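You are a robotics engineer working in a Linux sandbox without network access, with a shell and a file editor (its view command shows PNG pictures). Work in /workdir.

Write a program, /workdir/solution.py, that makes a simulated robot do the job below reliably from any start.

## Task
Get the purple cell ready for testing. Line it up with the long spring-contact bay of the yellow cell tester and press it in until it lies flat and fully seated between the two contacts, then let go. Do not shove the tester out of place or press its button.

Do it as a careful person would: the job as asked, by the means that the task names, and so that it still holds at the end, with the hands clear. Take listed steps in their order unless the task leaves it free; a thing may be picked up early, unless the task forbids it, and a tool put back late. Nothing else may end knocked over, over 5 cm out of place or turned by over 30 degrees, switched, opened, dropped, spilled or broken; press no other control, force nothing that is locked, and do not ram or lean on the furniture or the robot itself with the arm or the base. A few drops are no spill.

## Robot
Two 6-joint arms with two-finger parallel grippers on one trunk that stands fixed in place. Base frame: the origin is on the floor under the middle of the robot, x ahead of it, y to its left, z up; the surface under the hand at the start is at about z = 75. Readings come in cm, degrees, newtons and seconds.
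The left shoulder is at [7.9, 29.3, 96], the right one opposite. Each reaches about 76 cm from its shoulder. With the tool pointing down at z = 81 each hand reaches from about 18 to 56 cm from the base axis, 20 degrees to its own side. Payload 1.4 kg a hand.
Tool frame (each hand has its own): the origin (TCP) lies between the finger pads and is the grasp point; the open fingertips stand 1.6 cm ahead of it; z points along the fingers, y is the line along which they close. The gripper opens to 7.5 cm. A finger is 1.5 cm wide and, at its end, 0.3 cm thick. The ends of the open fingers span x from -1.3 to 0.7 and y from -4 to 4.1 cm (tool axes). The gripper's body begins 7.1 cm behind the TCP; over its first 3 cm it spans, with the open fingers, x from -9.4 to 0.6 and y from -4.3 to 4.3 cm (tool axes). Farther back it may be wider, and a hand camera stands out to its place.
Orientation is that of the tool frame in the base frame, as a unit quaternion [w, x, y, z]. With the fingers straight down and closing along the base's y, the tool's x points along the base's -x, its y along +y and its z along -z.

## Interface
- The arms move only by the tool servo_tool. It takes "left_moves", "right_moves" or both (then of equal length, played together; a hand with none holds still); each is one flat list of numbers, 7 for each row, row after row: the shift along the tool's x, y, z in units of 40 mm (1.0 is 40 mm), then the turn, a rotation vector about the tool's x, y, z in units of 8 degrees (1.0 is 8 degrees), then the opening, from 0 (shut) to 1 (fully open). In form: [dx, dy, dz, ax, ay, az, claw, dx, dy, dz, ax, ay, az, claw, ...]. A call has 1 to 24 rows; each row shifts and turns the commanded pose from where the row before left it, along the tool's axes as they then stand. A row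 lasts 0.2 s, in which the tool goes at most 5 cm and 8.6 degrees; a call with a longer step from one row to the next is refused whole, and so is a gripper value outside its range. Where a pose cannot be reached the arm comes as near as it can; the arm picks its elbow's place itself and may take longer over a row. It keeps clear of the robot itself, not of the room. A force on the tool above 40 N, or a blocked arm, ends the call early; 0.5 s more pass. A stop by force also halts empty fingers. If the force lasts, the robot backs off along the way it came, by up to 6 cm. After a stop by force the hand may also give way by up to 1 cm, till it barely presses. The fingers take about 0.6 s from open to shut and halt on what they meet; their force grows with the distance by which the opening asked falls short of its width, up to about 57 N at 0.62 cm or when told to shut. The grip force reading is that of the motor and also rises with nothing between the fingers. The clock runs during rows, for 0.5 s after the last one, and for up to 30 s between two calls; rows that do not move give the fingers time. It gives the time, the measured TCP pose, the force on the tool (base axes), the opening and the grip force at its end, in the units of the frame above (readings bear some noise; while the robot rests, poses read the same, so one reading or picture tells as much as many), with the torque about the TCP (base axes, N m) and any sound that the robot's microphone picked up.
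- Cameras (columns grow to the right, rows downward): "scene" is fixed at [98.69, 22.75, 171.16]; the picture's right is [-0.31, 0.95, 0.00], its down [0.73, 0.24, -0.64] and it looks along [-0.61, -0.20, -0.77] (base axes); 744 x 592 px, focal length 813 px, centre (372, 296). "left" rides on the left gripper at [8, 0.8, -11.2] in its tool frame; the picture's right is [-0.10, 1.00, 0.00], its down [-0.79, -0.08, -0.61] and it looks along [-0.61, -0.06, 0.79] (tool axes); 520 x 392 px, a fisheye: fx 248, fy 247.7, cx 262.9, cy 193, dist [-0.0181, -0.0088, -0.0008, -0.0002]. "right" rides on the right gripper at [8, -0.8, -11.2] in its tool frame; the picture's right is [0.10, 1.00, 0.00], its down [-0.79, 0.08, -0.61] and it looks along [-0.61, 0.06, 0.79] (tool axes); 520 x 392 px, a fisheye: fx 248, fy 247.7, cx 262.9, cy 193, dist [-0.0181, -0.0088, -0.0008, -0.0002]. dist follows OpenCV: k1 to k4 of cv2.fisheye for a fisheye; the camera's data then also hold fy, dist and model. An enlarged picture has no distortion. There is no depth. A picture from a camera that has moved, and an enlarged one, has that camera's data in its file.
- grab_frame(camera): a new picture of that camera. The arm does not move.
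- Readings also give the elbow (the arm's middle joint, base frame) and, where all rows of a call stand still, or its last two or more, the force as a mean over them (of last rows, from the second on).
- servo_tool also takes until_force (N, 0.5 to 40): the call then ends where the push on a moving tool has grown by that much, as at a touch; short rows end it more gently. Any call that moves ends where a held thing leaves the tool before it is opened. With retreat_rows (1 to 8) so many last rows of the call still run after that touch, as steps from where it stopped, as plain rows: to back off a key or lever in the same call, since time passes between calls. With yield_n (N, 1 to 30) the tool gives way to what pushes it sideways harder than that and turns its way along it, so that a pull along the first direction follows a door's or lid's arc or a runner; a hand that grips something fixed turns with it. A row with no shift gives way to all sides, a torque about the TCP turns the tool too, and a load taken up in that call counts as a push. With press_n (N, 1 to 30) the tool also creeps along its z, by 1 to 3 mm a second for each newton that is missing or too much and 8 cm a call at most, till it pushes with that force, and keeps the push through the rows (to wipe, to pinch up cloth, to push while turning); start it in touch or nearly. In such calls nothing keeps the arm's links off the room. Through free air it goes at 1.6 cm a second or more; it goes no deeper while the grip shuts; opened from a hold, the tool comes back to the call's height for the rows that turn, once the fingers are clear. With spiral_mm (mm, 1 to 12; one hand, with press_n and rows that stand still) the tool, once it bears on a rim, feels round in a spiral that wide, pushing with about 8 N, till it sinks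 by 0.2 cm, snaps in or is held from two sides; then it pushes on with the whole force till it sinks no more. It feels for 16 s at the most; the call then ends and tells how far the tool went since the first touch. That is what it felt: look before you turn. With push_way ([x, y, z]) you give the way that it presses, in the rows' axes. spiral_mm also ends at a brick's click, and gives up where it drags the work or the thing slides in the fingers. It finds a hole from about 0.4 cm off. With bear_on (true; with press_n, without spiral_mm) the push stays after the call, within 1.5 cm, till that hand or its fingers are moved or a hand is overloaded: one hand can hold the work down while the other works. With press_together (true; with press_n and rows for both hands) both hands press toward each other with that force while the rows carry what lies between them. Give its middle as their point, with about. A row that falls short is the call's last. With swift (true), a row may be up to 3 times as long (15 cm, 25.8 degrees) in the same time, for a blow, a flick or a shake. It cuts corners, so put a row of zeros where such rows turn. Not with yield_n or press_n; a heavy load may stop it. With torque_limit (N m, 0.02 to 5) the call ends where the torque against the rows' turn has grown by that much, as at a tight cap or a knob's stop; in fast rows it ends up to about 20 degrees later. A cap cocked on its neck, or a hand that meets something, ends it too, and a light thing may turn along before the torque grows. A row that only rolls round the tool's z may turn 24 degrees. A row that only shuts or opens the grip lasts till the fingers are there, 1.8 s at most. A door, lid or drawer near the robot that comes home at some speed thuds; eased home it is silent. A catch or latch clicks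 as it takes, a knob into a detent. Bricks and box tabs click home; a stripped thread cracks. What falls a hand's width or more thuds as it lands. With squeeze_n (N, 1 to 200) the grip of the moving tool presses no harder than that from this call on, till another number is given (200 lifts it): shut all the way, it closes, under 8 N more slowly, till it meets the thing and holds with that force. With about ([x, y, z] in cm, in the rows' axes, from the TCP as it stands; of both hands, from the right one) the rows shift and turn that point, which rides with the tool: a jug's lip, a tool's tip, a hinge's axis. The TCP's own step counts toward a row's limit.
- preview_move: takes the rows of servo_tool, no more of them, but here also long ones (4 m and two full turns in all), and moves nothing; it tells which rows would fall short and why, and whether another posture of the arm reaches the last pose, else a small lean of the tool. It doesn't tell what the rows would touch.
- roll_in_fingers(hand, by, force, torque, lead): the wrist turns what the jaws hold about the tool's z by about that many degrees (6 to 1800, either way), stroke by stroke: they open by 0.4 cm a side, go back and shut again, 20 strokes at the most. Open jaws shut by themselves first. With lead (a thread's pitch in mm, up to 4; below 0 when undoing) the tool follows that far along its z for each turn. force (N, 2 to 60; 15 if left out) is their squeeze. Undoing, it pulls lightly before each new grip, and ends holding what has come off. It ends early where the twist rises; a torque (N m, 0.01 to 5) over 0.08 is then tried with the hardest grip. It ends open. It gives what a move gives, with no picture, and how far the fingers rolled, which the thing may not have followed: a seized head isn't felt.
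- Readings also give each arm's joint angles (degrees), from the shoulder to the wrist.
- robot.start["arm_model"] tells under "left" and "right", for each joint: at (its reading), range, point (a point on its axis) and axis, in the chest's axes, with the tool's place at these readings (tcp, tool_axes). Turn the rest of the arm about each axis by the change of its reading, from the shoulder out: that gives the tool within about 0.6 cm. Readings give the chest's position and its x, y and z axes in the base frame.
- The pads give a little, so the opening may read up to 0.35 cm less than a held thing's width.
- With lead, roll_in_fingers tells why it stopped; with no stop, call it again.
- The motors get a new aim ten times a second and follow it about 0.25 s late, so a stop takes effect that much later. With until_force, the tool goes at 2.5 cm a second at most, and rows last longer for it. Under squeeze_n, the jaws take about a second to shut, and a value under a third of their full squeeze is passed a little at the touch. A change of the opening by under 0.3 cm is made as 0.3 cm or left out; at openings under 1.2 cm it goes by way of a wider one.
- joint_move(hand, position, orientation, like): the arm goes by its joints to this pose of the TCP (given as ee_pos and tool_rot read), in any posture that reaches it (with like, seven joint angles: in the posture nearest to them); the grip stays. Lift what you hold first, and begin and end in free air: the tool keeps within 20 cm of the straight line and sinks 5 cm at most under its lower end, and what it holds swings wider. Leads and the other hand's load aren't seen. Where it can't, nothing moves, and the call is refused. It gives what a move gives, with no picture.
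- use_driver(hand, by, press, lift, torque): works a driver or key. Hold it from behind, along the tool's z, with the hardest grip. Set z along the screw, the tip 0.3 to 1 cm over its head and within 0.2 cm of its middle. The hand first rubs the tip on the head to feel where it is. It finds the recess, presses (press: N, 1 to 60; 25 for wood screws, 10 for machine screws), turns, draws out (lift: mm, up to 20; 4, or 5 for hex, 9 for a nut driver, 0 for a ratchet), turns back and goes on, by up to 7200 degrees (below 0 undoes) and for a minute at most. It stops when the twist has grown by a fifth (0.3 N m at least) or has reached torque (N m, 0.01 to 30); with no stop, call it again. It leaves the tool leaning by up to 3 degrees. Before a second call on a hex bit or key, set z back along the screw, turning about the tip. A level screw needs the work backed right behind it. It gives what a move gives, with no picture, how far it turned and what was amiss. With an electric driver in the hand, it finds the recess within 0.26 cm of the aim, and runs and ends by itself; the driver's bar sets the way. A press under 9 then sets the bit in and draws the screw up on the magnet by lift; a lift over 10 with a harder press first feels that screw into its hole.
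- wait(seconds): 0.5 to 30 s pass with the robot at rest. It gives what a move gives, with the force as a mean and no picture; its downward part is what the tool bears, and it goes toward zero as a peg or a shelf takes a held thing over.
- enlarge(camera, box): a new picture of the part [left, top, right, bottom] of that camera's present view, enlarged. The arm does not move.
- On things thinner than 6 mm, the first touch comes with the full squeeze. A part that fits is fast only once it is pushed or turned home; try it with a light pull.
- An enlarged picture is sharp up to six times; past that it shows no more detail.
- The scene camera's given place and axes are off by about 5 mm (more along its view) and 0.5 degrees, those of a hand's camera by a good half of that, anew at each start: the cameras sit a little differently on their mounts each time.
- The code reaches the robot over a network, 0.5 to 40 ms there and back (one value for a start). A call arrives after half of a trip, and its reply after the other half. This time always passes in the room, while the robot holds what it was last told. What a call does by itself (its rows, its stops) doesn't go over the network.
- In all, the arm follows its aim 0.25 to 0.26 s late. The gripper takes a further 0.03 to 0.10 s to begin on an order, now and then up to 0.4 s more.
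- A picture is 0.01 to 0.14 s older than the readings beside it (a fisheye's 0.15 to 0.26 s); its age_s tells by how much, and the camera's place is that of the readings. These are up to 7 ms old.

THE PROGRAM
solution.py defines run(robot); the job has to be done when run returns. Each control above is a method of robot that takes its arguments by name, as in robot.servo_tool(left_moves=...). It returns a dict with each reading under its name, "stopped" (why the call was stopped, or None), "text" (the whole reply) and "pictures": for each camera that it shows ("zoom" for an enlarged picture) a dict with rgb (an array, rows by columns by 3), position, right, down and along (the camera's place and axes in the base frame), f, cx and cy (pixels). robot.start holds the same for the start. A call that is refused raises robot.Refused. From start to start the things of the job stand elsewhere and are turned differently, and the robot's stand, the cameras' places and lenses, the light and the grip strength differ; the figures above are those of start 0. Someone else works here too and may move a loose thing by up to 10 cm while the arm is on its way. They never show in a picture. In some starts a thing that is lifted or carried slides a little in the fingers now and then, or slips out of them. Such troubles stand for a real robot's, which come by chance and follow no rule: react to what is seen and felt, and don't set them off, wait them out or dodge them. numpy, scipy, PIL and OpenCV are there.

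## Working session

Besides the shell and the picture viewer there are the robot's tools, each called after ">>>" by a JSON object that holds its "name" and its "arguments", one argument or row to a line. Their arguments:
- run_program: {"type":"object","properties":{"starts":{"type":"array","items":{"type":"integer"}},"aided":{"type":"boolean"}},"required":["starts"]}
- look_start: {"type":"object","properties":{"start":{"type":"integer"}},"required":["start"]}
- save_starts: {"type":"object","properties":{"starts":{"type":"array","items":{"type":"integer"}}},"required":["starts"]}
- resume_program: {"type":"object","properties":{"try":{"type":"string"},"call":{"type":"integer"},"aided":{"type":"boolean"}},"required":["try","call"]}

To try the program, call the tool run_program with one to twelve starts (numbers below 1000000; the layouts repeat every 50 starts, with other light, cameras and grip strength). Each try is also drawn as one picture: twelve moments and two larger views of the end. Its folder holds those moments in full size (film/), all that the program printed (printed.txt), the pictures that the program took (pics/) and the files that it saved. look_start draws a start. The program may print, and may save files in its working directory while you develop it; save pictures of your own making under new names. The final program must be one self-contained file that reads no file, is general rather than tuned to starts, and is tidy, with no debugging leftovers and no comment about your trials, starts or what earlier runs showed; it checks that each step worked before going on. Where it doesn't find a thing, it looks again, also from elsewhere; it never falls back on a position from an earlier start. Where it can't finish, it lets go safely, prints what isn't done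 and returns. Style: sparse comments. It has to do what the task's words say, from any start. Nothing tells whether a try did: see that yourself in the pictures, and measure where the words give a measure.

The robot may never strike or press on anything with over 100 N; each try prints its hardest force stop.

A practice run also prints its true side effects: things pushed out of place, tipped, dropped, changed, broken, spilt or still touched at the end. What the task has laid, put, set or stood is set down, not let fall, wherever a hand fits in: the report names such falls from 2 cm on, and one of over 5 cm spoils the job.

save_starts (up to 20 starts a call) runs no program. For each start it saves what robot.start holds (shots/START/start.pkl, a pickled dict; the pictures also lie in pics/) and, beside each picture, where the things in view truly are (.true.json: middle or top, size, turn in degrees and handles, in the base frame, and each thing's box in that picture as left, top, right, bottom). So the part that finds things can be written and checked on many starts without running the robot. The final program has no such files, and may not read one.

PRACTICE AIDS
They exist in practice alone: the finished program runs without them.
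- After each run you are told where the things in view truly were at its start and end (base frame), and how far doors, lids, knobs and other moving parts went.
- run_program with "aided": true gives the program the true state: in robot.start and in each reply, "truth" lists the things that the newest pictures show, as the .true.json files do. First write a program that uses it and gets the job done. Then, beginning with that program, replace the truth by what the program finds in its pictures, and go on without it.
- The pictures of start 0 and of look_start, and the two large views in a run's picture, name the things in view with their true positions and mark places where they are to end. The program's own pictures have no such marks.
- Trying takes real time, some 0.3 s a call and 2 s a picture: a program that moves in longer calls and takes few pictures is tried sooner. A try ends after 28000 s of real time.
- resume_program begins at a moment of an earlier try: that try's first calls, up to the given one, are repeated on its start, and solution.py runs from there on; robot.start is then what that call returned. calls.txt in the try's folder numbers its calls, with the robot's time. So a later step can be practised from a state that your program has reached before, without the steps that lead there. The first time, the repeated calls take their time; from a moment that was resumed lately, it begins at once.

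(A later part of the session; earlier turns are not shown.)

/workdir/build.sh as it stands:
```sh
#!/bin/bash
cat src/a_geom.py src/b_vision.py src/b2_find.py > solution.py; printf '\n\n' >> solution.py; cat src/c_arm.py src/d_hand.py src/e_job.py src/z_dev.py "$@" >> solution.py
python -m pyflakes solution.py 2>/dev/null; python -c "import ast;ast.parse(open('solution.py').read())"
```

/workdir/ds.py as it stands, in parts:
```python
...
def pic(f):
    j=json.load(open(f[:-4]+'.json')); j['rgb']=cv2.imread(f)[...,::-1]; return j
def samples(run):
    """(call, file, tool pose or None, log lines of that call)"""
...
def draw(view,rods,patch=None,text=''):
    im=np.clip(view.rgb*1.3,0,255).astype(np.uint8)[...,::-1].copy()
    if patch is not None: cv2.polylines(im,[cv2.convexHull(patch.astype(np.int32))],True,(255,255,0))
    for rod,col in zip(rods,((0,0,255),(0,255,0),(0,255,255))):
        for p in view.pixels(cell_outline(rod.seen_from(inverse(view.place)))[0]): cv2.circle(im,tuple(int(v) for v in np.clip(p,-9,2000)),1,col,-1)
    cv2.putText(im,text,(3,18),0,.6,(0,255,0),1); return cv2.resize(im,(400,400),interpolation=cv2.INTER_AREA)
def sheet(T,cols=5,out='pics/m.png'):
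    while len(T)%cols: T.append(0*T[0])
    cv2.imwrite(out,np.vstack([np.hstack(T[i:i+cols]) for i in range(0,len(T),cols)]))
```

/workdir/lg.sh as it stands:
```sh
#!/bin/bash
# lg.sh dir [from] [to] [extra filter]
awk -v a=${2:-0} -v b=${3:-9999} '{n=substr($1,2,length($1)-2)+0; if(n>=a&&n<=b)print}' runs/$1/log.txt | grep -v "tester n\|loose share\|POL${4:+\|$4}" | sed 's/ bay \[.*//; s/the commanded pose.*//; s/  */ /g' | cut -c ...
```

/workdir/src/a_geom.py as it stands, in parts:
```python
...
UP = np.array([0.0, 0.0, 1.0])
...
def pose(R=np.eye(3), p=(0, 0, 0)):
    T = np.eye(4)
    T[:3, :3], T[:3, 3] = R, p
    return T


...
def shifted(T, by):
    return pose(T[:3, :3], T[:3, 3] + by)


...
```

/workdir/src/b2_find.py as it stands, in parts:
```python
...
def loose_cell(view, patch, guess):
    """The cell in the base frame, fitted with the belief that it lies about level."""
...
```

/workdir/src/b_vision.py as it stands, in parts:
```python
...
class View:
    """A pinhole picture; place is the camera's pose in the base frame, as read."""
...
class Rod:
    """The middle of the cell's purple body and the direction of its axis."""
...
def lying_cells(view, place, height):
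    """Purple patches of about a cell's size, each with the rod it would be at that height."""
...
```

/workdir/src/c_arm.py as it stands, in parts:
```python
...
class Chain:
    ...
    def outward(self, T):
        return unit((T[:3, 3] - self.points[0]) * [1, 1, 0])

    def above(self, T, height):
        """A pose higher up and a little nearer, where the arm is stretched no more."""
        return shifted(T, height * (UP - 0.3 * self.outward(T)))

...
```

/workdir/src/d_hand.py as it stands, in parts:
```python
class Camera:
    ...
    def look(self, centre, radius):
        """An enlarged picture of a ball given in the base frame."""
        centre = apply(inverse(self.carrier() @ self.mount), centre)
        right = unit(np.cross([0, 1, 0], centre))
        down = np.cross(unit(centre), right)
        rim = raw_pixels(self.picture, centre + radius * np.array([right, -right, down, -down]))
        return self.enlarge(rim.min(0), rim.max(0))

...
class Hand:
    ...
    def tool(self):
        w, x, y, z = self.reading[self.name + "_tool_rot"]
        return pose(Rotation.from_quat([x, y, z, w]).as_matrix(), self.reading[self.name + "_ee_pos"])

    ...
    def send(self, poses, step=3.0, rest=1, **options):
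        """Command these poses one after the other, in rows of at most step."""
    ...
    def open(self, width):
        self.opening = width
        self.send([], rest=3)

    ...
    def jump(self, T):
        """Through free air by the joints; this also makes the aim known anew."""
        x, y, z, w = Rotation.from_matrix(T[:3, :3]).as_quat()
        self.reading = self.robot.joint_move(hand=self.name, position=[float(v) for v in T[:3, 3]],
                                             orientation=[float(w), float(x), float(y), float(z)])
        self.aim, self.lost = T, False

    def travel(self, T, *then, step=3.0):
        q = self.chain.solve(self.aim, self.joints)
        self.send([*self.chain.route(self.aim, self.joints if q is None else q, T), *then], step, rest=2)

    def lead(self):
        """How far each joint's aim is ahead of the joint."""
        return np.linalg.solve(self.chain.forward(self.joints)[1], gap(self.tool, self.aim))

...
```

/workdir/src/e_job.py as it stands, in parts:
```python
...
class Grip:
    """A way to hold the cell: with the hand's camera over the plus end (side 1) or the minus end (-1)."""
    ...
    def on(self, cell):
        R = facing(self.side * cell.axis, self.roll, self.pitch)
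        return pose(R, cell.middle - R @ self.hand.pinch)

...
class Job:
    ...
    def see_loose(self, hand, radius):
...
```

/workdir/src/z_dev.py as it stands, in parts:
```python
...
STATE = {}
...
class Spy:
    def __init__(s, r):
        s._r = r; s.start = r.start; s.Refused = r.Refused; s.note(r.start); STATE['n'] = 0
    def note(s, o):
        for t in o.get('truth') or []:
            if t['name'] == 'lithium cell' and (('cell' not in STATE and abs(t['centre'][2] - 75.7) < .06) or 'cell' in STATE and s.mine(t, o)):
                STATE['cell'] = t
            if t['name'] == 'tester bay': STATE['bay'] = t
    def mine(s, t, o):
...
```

```bash
cd /workdir && grep -h "held" runs/014_start10/log.txt | head -4; grep -h "held" runs/016_start3/log.txt | head -4;  grep -h "held" runs/014_start4/log.txt | head -4; python - <<'EOF'
exec(open('/workdir/ds.py').read())
run='runs/016_start27'
T=[]
for c,f,ls in samples(run):
    if c in (44,50,52,58,60):
        v=View(pic(f)); z={44:75.7,50:75.7,52:77.74,58:75.7,60:76.04}[c]
        p,g=lying_cells(v,v.place,z)[0]; r=loose_cell(v,p,g); print(c,v.place[:3,3],v.f,g.middle,r.middle,r.axis,[l for l in ls if 'share' in l])
        T.append(draw(v,[g,r],p,str(c)))
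sheet(T,5)
EOF
```

```text
[23]   held [-0.36  0.16  0.66] [-1.    0.01 -0.02] 0.62 1.29
[26]   held [-0.34  0.15  0.94] [-1.    0.   -0.01] 0.72 1.29
[28]   held [-0.22  0.23  1.22] [-1.    0.    0.07] 0.51 1.29
[30]   held [-0.26  0.21  1.37] [-1.    0.    0.04] 0.61 1.29
[19]   held [-0.42  0.16  1.46] [ 1.   -0.02  0.  ] 0.58 1.3
[22]   held [-0.36  0.13  1.43] [ 1.   -0.02  0.  ] 0.57 1.3
[25]   held [-0.27  0.14  1.55] [ 1.   -0.01  0.01] 0.63 1.3
[27]   held [-0.23  0.17  1.49] [ 1.   -0.01  0.01] 0.53 1.3
[22]   held [-0.04  0.06  1.01] [-1.    0.01  0.07] 0.68 1.29
[25]   held [-0.1   0.05  1.08] [-1.    0.01  0.06] 0.66 1.29
[27]   held [0.07 0.03 1.17] [-1.   -0.    0.04] 0.69 1.3
[29]   held [-0.03  0.04  1.35] [-1.    0.    0.01] 0.67 1.3
44 [ 26.14 -15.73  93.46] 746.1 [ 43.07 -13.71  75.7 ] [ 41.88 -13.1   77.71] [ 0.7   0.72 -0.06] ['  loose share 0.49']
50 [ 33.53 -13.31  93.17] 760.9 [ 44.02 -12.78  75.7 ] [ 42.7  -12.93  77.74] [ 0.7   0.71 -0.04] ['  loose share 0.93']
52 [ 34.17 -15.83  95.26] 757.3 [ 45.69 -14.55  77.74] [ 44.24 -14.79  79.79] [ 0.7   0.71 -0.04] ['  loose share 0.86']
58 [ 33.18 -12.92  92.96] 753.1 [ 41.49 -11.67  75.7 ] [ 41.24 -11.78  76.04] [ 0.7   0.71 -0.05] ['  loose share 0.94']
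60 [ 33.12 -15.26  90.8 ] 1043.7 [ 43.42 -12.48  76.04] [ 42.17 -12.86  77.68] [ 0.7   0.71 -0.05] ['  loose share 0.89']
```

View /workdir/pics/m.png

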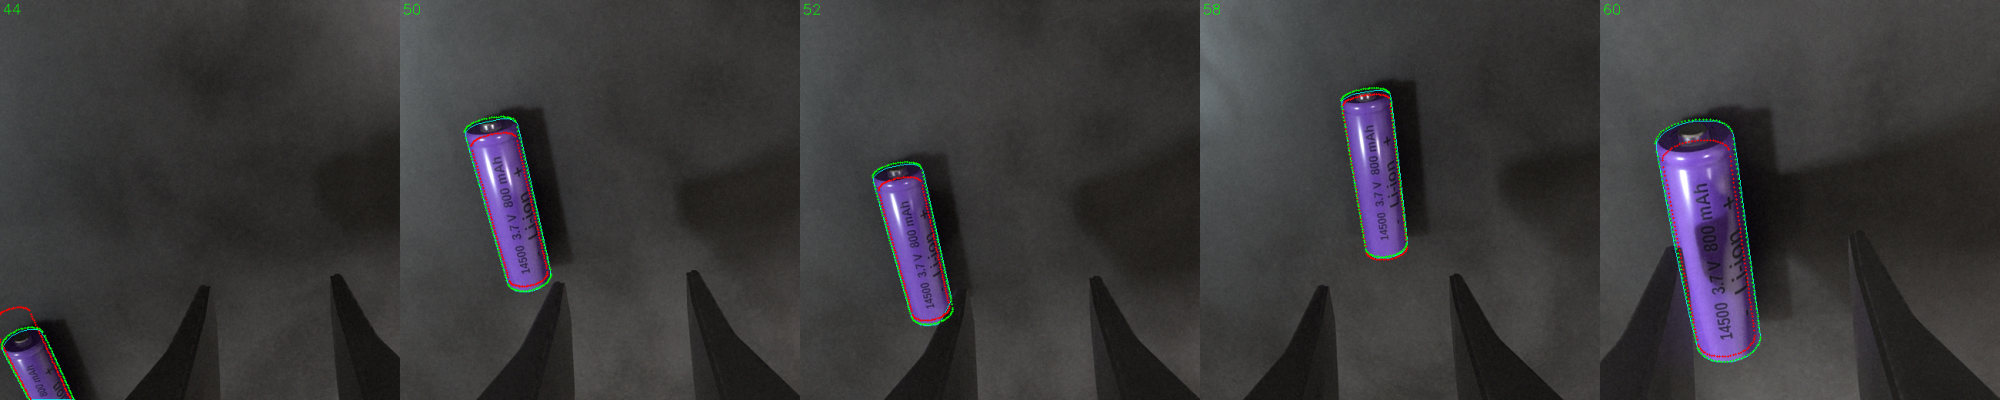

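```bash
cd /workdir && python - <<'EOF'
z=open('src/z_dev.py').read()
z=z.replace("s.note(r.start); STATE['n'] = 0\n","""s.note(r.start); STATE['n'] = 0
        if not all(k in (r.start.get('pictures') or {}) for k in ('left', 'right', 'scene')):
            s.start = dict(r.start); s.start['pictures'] = {}
            for k in ('left', 'right', 'scene'):
                o = r.grab_frame(camera=k); s.start['pictures'][k] = o['pictures'][k]; s.note(o)
""")
open('src/z_dev.py','w').write(z)
EOF
cat > /tmp/exp.py <<'EOF'
def run(robot):
    robot = Spy(robot)
    j = Job(robot); h = j.hands[0]; h.opening = 3.0
    true = np.array([43.1, -10.0, 75.7]); j.cell = Rod([42.7, -12.9, 77.7], [-.7, -.7, 0]); j.tester = pose(p=[56, 0, 75])
    h.jump(h.tool)
    out = h.chain.outward(h.tool)
    for d in [0*out] + [-1.0*out]*6 + [1.0*out]*7 + [UP]*2:
        try:
            h.send([shifted(h.aim, d)], rest=4)
            j.see_loose(h, 8)
        except Trouble as e:
            print(e); break
        print(h.tool[:3, 3], np.degrees(h.joints).round(1), 'lead', np.degrees(h.lead()).round(1), h.reading['left_ft_force'], 'err', j.cell.middle - true, j.cell.axis)
EOF
./build.sh /tmp/exp.py
```

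```text
(no output)
```

>>> {"name": "resume_program", "arguments": {
  "try": "016_start27",
  "call": 49,
  "aided": true
}}

```text
start 27: the program ran to its end; ended at 81 s after 36 calls; force stops 0; side effects: none; picture: runs/017_start27/film.png
truly, at the start (base frame, cm): lithium cell middle [41.6, -14.8, 75.7], turned 146.0 degrees; tester bay top [55.9, 0.6, 76.2], turned 45.0 degrees; right pad reverse key middle [45.5, -29.2, 77.5], slid to -0.0 (shut 0.0, open 0.2); right pad outer key middle [45.7, -31.1, 77.5], slid to -0.0 (shut 0.0, open 0.2); right pad inner key middle [47.3, -29.2, 77.5], slid to -0.0 (shut 0.0, open 0.2); right pad forward key middle [47.6, -31.0, 77.5], slid to -0.0 (shut 0.0, open 0.2); remote control lid middle [48.1, -26.9, 77.0], turned to -0.0 degrees (shut 0.0, open 125.0); lithium cell middle [46.5, -25.7, 75.9], turned -129.0 degrees; left pad reverse key middle [49.7, -24.1, 77.5], slid to -0.0 (shut 0.0, open 0.2); left pad inner key middle [49.7, -26.0, 77.5], slid to -0.0 (shut 0.0, open 0.2); remote control middle [48.2, -27.1, 76.0], turned -129.0 degrees; left pad forward key middle [51.7, -25.8, 77.5], slid to -0.0 (shut 0.0, open 0.2); left pad outer key middle [51.6, -23.9, 77.5], slid to -0.0 (shut 0.0, open 0.2); near small motor flag middle [46.6, -34.9, 75.8], turned to -0.0 degrees (shut 0.0, open 360.0); near small motor middle [47.0, -35.2, 75.8], turned 53.0 degrees; near gear motor middle [46.0, -37.0, 75.5], turned 71.0 degrees
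truly, at the end (base frame, cm): lithium cell middle [43.1, -10.0, 75.7], turned -135.0 degrees; tester bay top [55.9, 0.6, 76.2], turned 45.0 degrees; cell tester middle [54.1, 2.5, 76.2], turned 45.0 degrees; test button middle [55.6, 3.8, 76.5], slid to -0.0 (shut 0.0, open 0.2); left pad reverse key middle [49.7, -24.1, 77.5], slid to -0.0 (shut 0.0, open 0.2); left pad outer key middle [51.6, -23.9, 77.5], slid to -0.0 (shut 0.0, open 0.2); lithium cell middle [46.5, -25.7, 75.9], turned -129.0 degrees; left pad inner key middle [49.7, -26.0, 77.5], slid to -0.0 (shut 0.0, open 0.2); remote control lid middle [48.1, -26.9, 77.0], turned to -0.0 degrees (shut 0.0, open 125.0); left pad forward key middle [51.7, -25.8, 77.5], slid to -0.0 (shut 0.0, open 0.2); remote control middle [48.2, -27.1, 76.0], turned -129.0 degrees; right pad reverse key middle [45.5, -29.2, 77.5], slid to -0.0 (shut 0.0, open 0.2); right pad inner key middle [47.3, -29.2, 77.5], slid to -0.0 (shut 0.0, open 0.2); right pad outer key middle [45.7, -31.1, 77.5], slid to -0.0 (shut 0.0, open 0.2); lithium cell middle [29.0, -45.3, 76.1], turned -134.0 degrees; craft stick middle [65.4, -11.0, 75.1], turned -132.0 degrees
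truly, parts that move: right pad reverse key slides from 0 (shut) to 2 (open) mm: -0 at the start, -0 to -0 on the way, -0 at the end; right pad outer key slides from 0 (shut) to 2 (open) mm: -0 at the start, -0 to -0 on the way, -0 at the end; right pad inner key slides from 0 (shut) to 2 (open) mm: -0 at the start, -0 to -0 on the way, -0 at the end; right pad forward key slides from 0 (shut) to 2 (open) mm: -0 at the start, -0 to -0 on the way, -0 at the end; remote control lid turns from 0 (shut) to 125 (open) degrees: -0 at the start, -0 to -0 on the way, -0 at the end; left pad reverse key slides from 0 (shut) to 2 (open) mm: -0 at the start, -0 to -0 on the way, -0 at the end; left pad inner key slides from 0 (shut) to 2 (open) mm: -0 at the start, -0 to -0 on the way, -0 at the end; left pad forward key slides from 0 (shut) to 2 (open) mm: -0 at the start, -0 to -0 on the way, -0 at the end
[40.89 -9.36 82.34] [43.6 57.  56.4 58.1 89.9 88.4] lead [-0.1 -0.1  0.3 -0.1 -0.1 -0.1] [2.9, -2.1, 0.1] err [-0.41 -2.98  2.16] [-0.7  -0.71  0.06]
[39.96 -8.41 81.38] [43.6 55.4 61.6 56.1 89.9 88.4] lead [-0.1 -1.4  0.7 -0.6 -0.1 -0.1] [5.2, -5.8, -1.7] err [-0.44 -2.73  2.31] [-0.7  -0.71  0.05]
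[39.38 -7.86 81.63] [43.5 52.5 66.5 53.6 89.9 88.4] lead [-0.2 -1.2  0.9 -0.5 -0.2 -0.3] [5.0, -4.4, -0.7] err [-0.42 -2.67  2.38] [-0.7  -0.71  0.05]
[38.65 -7.09 81.59] [43.5 49.9 71.2 51.5 89.9 88.3] lead [-0.3 -1.3  0.8 -0.6 -0.1 -0.2] [4.1, -5.0, -0.9] err [-0.42 -2.6   2.48] [-0.7  -0.71  0.05]
[37.99 -6.34 81.59] [43.4 47.6 75.6 49.5 89.9 88.2] lead [-0.2 -1.2  0.6 -0.4 -0.1 -0.2] [3.4, -5.1, -0.5] err [-0.42 -2.56  2.55] [-0.7  -0.71  0.05]
[37.34 -5.54 81.69] [43.2 45.2 79.7 47.7 89.9 88. ] lead [-0.2 -1.   0.5 -0.4 -0.1 -0.1] [3.3, -3.4, -0.4] err [-0.35 -2.53  2.66] [-0.7  -0.71  0.05]
[36.6  -4.66 81.79] [43.1 42.5 84.2 45.8 89.9 87.9] lead [-0.2 -0.6 -0.1 -0.3 -0.2 -0.1] [3.6, -5.3, -0.8] err [-0.25 -2.51  2.72] [-0.7  -0.71  0.05]
[37.55 -5.53 82.93] [43.1 42.9 81.  47.  89.9 87.9] lead [-0.   1.3 -1.   0.6 -0.1 -0. ] [-3.9, 3.3, 1.0] err [-0.34 -2.64  2.52] [-0.71 -0.7   0.07]
[38.31 -6.29 82.66] [43.1 45.7 76.6 48.7 89.9 87.9] lead [ 0.   0.8 -0.6  0.6 -0.2  0. ] [-3.5, 3.4, -0.7] err [-0.48 -2.74  2.46] [-0.7  -0.71  0.05]
[39.   -7.03 82.65] [43.2 48.  72.4 50.6 89.9 87.9] lead [ 0.1  0.7 -0.6  0.6 -0.2  0.2] [-4.1, 5.2, -0.9] err [-0.55 -2.83  2.38] [-0.7  -0.71  0.05]
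[39.76 -7.72 82.7 ] [43.2 50.7 67.5 52.8 89.9 87.8] lead [ 0.2  0.7 -0.5  0.5 -0.1  0.3] [-5.2, 4.4, 0.9] err [-0.55 -2.89  2.3 ] [-0.7  -0.71  0.05]
[40.63 -8.53 82.94] [43.1 53.6 61.5 55.7 89.9 87.8] lead [ 0.3  0.4  0.6 -0.2 -0.1  0.4] [-3.6, 4.3, 0.1] err [-0.49 -2.97  2.19] [-0.71 -0.71  0.06]
[41.25 -9.17 82.72] [43.2 56.5 56.7 57.9 89.9 87.9] lead [ 0.3  0.5 -0.1  0.3 -0.1  0.5] [-5.8, 6.0, 0.1] err [-0.51 -3.09  2.11] [-0.71 -0.7   0.06]
[41.87 -9.82 82.55] [43.3 60.2 50.  61.2 89.9 88. ] lead [ 0.4  0.2  0.2 -0.1 -0.   0.5] [-7.7, 7.0, -0.9] err [-0.42 -3.18  2.03] [-0.71 -0.71  0.06]
[41.85 -9.95 83.69] [43.4 59.8 48.1 63.3 89.9 88.1] lead [ 0.3  0.2  0.5 -0.2 -0.1  0.4] [-4.6, 4.6, -0.1] err [-0.29 -3.37  2.1 ] [-0.7  -0.71  0.06]
[ 41.83 -10.04  84.81] [43.4 59.4 46.3 65.3 89.9 88.1] lead [ 0.2  0.3  0.5 -0.1 -0.   0.3] [-6.1, 5.6, -1.4] err [-0.16 -3.52  2.13] [-0.71 -0.7   0.07]
```

```bash
cd /workdir && for f in 052 059 061 068 070; do cat runs/016_start27/pics/${f}_zoom.json; echo; done; sed -n '42,61p' runs/016_start27/calls.txt | tr '\n' ';'; grep -oh '"age_s": [0-9.]*' runs/016_*/pics/*.json | sort | uniq -c | sort -k3 -n | tail -3; sed -n '1,200p' runs/016_start27/log.txt | grep "^\[\(49\|5[0-9]\|60\)\]"
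```

```text
{"position": [26.14, -15.73, 93.46], "right": [-0.6404, 0.768, -0.0068], "down": [0.6048, 0.5096, 0.6119], "along": [0.4734, 0.3878, -0.7909], "f": 746.1, "cx": 346.1, "cy": 465.3, "age_s": 0.25}
{"position": [33.53, -13.31, 93.17], "right": [-0.6247, 0.7673, -0.1446], "down": [0.5489, 0.5633, 0.6177], "along": [0.5554, 0.3065, -0.7731], "f": 760.9, "cx": 287.9, "cy": 462.8, "age_s": 0.222}
{"position": [34.17, -15.83, 95.26], "right": [-0.6329, 0.7602, -0.1468], "down": [0.5434, 0.5713, 0.6152], "along": [0.5515, 0.3096, -0.7746], "f": 757.3, "cx": 291.8, "cy": 469.6, "age_s": 0.235}
{"position": [33.18, -12.92, 92.96], "right": [-0.6096, 0.7602, -0.2249], "down": [0.5157, 0.5958, 0.6157], "along": [0.6019, 0.2593, -0.7553], "f": 753.1, "cx": 240.5, "cy": 466.2, "age_s": 0.222}
{"position": [33.12, -15.26, 90.8], "right": [-0.6213, 0.7518, -0.2205], "down": [0.5113, 0.6023, 0.613], "along": [0.5937, 0.2681, -0.7587], "f": 1043.7, "cx": 207.2, "cy": 452.6, "age_s": 0.239}
42 48.6 s servo_tool;43 49.5 s servo_tool;44 49.6 s enlarge;45 51.2 s servo_tool;46 51.2 s enlarge;47 51.2 s enlarge;48 51.6 s enlarge;49 54.1 s servo_tool;50 54.1 s enlarge;51 55.7 s servo_tool;52 55.7 s enlarge;53 57.1 s servo_tool;54 57.1 s enlarge;55 57.2 s enlarge;56 57.5 s enlarge;57 60.0 s servo_tool;58 60.0 s enlarge;59 61.6 s servo_tool;60 61.6 s enlarge;61 63.0 s servo_tool;      1 "age_s": 0.248
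      1 "age_s": 0.25
      2 "age_s": 0.253
[50]   loose share 0.93
[50]   POL true groove 1.41 text 0.47
[50] cell [ 42.7  -12.93  77.74] [-0.7  -0.71  0.04] 3.5
[52]   loose share 0.86
[52]   POL true groove 0.69 text 0.33
[52] cell [ 44.24 -14.79  79.79] [-0.7  -0.71  0.04] 3.5
[52] TROUBLE the cell is out of reach TRUE [-16.55   1.56   0.7 ] yaw -135.0 bay [55.9, 0.6] 45.0
[55]   tester n 681
[55] tester [55.22  0.47 75.  ] [ 0.71  0.71 -0.  ]
[56]   loose share 1.0
[56]   POL true groove 1.17 text 0.13
[56] cell [42.74 -9.83 76.61] [-0.71 -0.7   0.  ] 1.3
[56] plan left 1 12 0 None
[58]   loose share 0.94
[58]   POL true groove 1.59 text 0.40
[58] cell [ 41.24 -11.78  76.04] [-0.7  -0.71  0.05] 2.9
[60]   loose share 0.89
[60]   POL true groove 1.36 text 0.31
[60] cell [ 42.17 -12.86  77.68] [-0.7  -0.71  0.05] 3.7
```

```bash
cd /workdir && cat > /tmp/exp.py <<'EOF'
def run(robot):
    robot = Spy(robot)
    j = Job(robot); h = j.hands[0]; h.opening = 3.0
    true = np.array([43.1, -10.0, 75.7]); j.cell = Rod([42.7, -12.9, 77.7], [-.7, -.7, 0]); j.tester = pose(p=[56, 0, 75])
    def twice():
        v = h.camera.look(j.cell.middle, 9); t0 = h.reading['t']; p0 = h.tool[:3, 3]
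        h.reading = robot.wait(seconds=0.5); w = h.camera.look(j.cell.middle, 9)
        for u in (v, w):
            p, g = lying_cells(u, u.place, 77.7)[0]; r = loose_cell(u, p, g); print('   ', u.place[:3, 3], 'err', r.middle - true, end='')
        print('  tool', p0, h.tool[:3, 3], t0)
    twice()
    g = Grip(h, 1, 0, 8)
    h.travel(h.chain.above(g.on(j.cell), 5)); twice()
    h.send([shifted(h.aim, 6 * (UP - .5 * h.chain.outward(h.aim)))], rest=2); twice()
    h.travel(h.chain.above(g.on(j.cell), 5)); twice()
    h.send([shifted(h.aim, -2.6 * UP)], 1.5, rest=2); twice()
    h.send([shifted(h.aim, 2.6 * UP)], 3, rest=1); twice()
    h.send([shifted(h.aim, -2.6 * UP)], 3, rest=0); twice()
EOF
./build.sh /tmp/exp.py
```

```text
(no output)
```

>>> {"name": "resume_program", "arguments": {
  "try": "016_start27",
  "call": 49
}}

```text
start 27: the program ran to its end; ended at 70 s after 30 calls; force stops 0; side effects: none; picture: runs/018_start27/film.png
truly, at the start (base frame, cm): lithium cell middle [41.6, -14.8, 75.7], turned 146.0 degrees; tester bay top [55.9, 0.6, 76.2], turned 45.0 degrees; right pad reverse key middle [45.5, -29.2, 77.5], slid to -0.0 (shut 0.0, open 0.2); right pad outer key middle [45.7, -31.1, 77.5], slid to -0.0 (shut 0.0, open 0.2); right pad inner key middle [47.3, -29.2, 77.5], slid to -0.0 (shut 0.0, open 0.2); right pad forward key middle [47.6, -31.0, 77.5], slid to -0.0 (shut 0.0, open 0.2); remote control lid middle [48.1, -26.9, 77.0], turned to -0.0 degrees (shut 0.0, open 125.0); lithium cell middle [46.5, -25.7, 75.9], turned -129.0 degrees; left pad reverse key middle [49.7, -24.1, 77.5], slid to -0.0 (shut 0.0, open 0.2); left pad inner key middle [49.7, -26.0, 77.5], slid to -0.0 (shut 0.0, open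 0.2); remote control middle [48.2, -27.1, 76.0], turned -129.0 degrees; left pad forward key middle [51.7, -25.8, 77.5], slid to -0.0 (shut 0.0, open 0.2); left pad outer key middle [51.6, -23.9, 77.5], slid to -0.0 (shut 0.0, open 0.2); near small motor flag middle [46.6, -34.9, 75.8], turned to -0.0 degrees (shut 0.0, open 360.0); near small motor middle [47.0, -35.2, 75.8], turned 53.0 degrees; near gear motor middle [46.0, -37.0, 75.5], turned 71.0 degrees
truly, at the end (base frame, cm): lithium cell middle [43.1, -10.0, 75.7], turned -135.0 degrees; tester bay top [55.9, 0.6, 76.2], turned 45.0 degrees; cell tester middle [54.1, 2.5, 76.2], turned 45.0 degrees; left pad reverse key middle [49.7, -24.1, 77.5], slid to -0.0 (shut 0.0, open 0.2); lithium cell middle [46.5, -25.7, 75.9], turned -129.0 degrees; left pad outer key middle [51.6, -23.9, 77.5], slid to -0.0 (shut 0.0, open 0.2); test button middle [55.6, 3.8, 76.5], slid to -0.0 (shut 0.0, open 0.2); left pad inner key middle [49.7, -26.0, 77.5], slid to -0.0 (shut 0.0, open 0.2); remote control lid middle [48.1, -26.9, 77.0], turned to -0.0 degrees (shut 0.0, open 125.0); remote control middle [48.2, -27.1, 76.0], turned -129.0 degrees; left pad forward key middle [51.7, -25.8, 77.5], slid to -0.0 (shut 0.0, open 0.2); right pad reverse key middle [45.5, -29.2, 77.5], slid to -0.0 (shut 0.0, open 0.2); right pad inner key middle [47.3, -29.2, 77.5], slid to -0.0 (shut 0.0, open 0.2); right pad outer key middle [45.7, -31.1, 77.5], slid to -0.0 (shut 0.0, open 0.2); right pad forward key middle [47.6, -31.0, 77.5], slid to -0.0 (shut 0.0, open 0.2); craft stick middle [65.4, -11.0, 75.1], turned -132.0 degrees
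truly, parts that move: right pad reverse key slides from 0 (shut) to 2 (open) mm: -0 at the start, -0 to -0 on the way, -0 at the end; right pad outer key slides from 0 (shut) to 2 (open) mm: -0 at the start, -0 to -0 on the way, -0 at the end; right pad inner key slides from 0 (shut) to 2 (open) mm: -0 at the start, -0 to -0 on the way, -0 at the end; right pad forward key slides from 0 (shut) to 2 (open) mm: -0 at the start, -0 to -0 on the way, -0 at the end; remote control lid turns from 0 (shut) to 125 (open) degrees: -0 at the start, -0 to -0 on the way, -0 at the end; left pad reverse key slides from 0 (shut) to 2 (open) mm: -0 at the start, -0 to -0 on the way, -0 at the end; left pad inner key slides from 0 (shut) to 2 (open) mm: -0 at the start, -0 to -0 on the way, -0 at the end; left pad forward key slides from 0 (shut) to 2 (open) mm: -0 at the start, -0 to -0 on the way, -0 at the end
    [ 33.54 -13.31  93.2 ] err [-0.39 -2.91  2.1 ]    [ 33.54 -13.31  93.2 ] err [-0.41 -2.91  2.11]  tool [40.87 -9.29 82.31] [40.87 -9.29 82.31] 54.1
    [ 34.22 -15.63  94.59] err [ 1.07 -4.68  4.08]    [ 34.28 -15.7   94.66] err [ 0.12 -3.98  2.18]  tool [ 41.55 -11.62  83.67] [ 41.61 -11.72  83.77] 57.0
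    [ 32.42 -13.66  99.91] err [-0.96 -3.    0.6 ]    [ 32.42 -13.54  99.75] err [ 0.19 -3.79  2.46]  tool [39.62 -9.53 88.99] [39.58 -9.37 88.79] 59.7
    [ 34.21 -15.6   94.17] err [ 0.4  -4.09  2.82]    [ 34.34 -15.73  94.54] err [ 0.11 -3.92  2.16]  tool [ 41.48 -11.54  83.27] [ 41.67 -11.73  83.64] 62.6
    [ 34.27 -15.71  90.9 ] err [-0.3  -3.32  2.03]    [ 34.26 -15.71  90.9 ] err [-0.31 -3.32  2.03]  tool [ 41.38 -11.53  79.96] [ 41.38 -11.53  79.96] 65.2
    [ 34.16 -15.57  94.02] err [ 0.08 -3.82  2.42]    [ 34.24 -15.67  94.3 ] err [ 0.03 -3.85  2.16]  tool [ 41.38 -11.48  83.04] [ 41.56 -11.66  83.38] 67.3
    [ 34.35 -15.85  91.59] err [-0.37 -3.42  1.25]    [ 34.19 -15.68  90.99] err [-0.33 -3.33  2.05]  tool [ 41.6  -11.76  80.66] [ 41.32 -11.48  80.05] 69.3
```

```bash
cd /workdir && ./lg.sh 016_start36 197 212 | cut -c1-120; python - <<'EOF'
exec(open('/workdir/ds.py').read())
run='runs/016_start36'
T=[]
for c,f,ls in samples(run):
    if c in (189,197,207,210,212):
        v=View(pic(f)); T.append(draw(v,[],None,str(c)))
sheet(T,5)
EOF
```

```text
[197] cell [56.62 1.41 77.62] [0.67 0.71 0.23] 5.1
[197] on tester [-0.02 -0.02 2.52] [0.98 0.02 0.22] 0.93 TRUE [ 0.07 -0.07 2.5 ] yaw 46.0
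[206] shut 1.31 [-0.12 0.02 -0.04]
[207] held [-0.5 0.12 0.63] [ 1. -0. 0.04] 0.42 1.31
[210] held [-0.49 0.13 0.62] [ 1. -0. 0.03] 0.54 1.31
[210] carry 1.0 -16 1.4465461926190422
[212] held [-0.54 0.16 0.68] [ 1. -0.02 0.02] 0.42 1.3
[212] at [-0.15 0.93 3.42] [ 0. -0.58 -9.77] lead [-0.11 -0.99 -0.77 0.21 -0.24 -0.15] -2.62 TRUE [-0.15 0.98 3.5 ] yaw 
```

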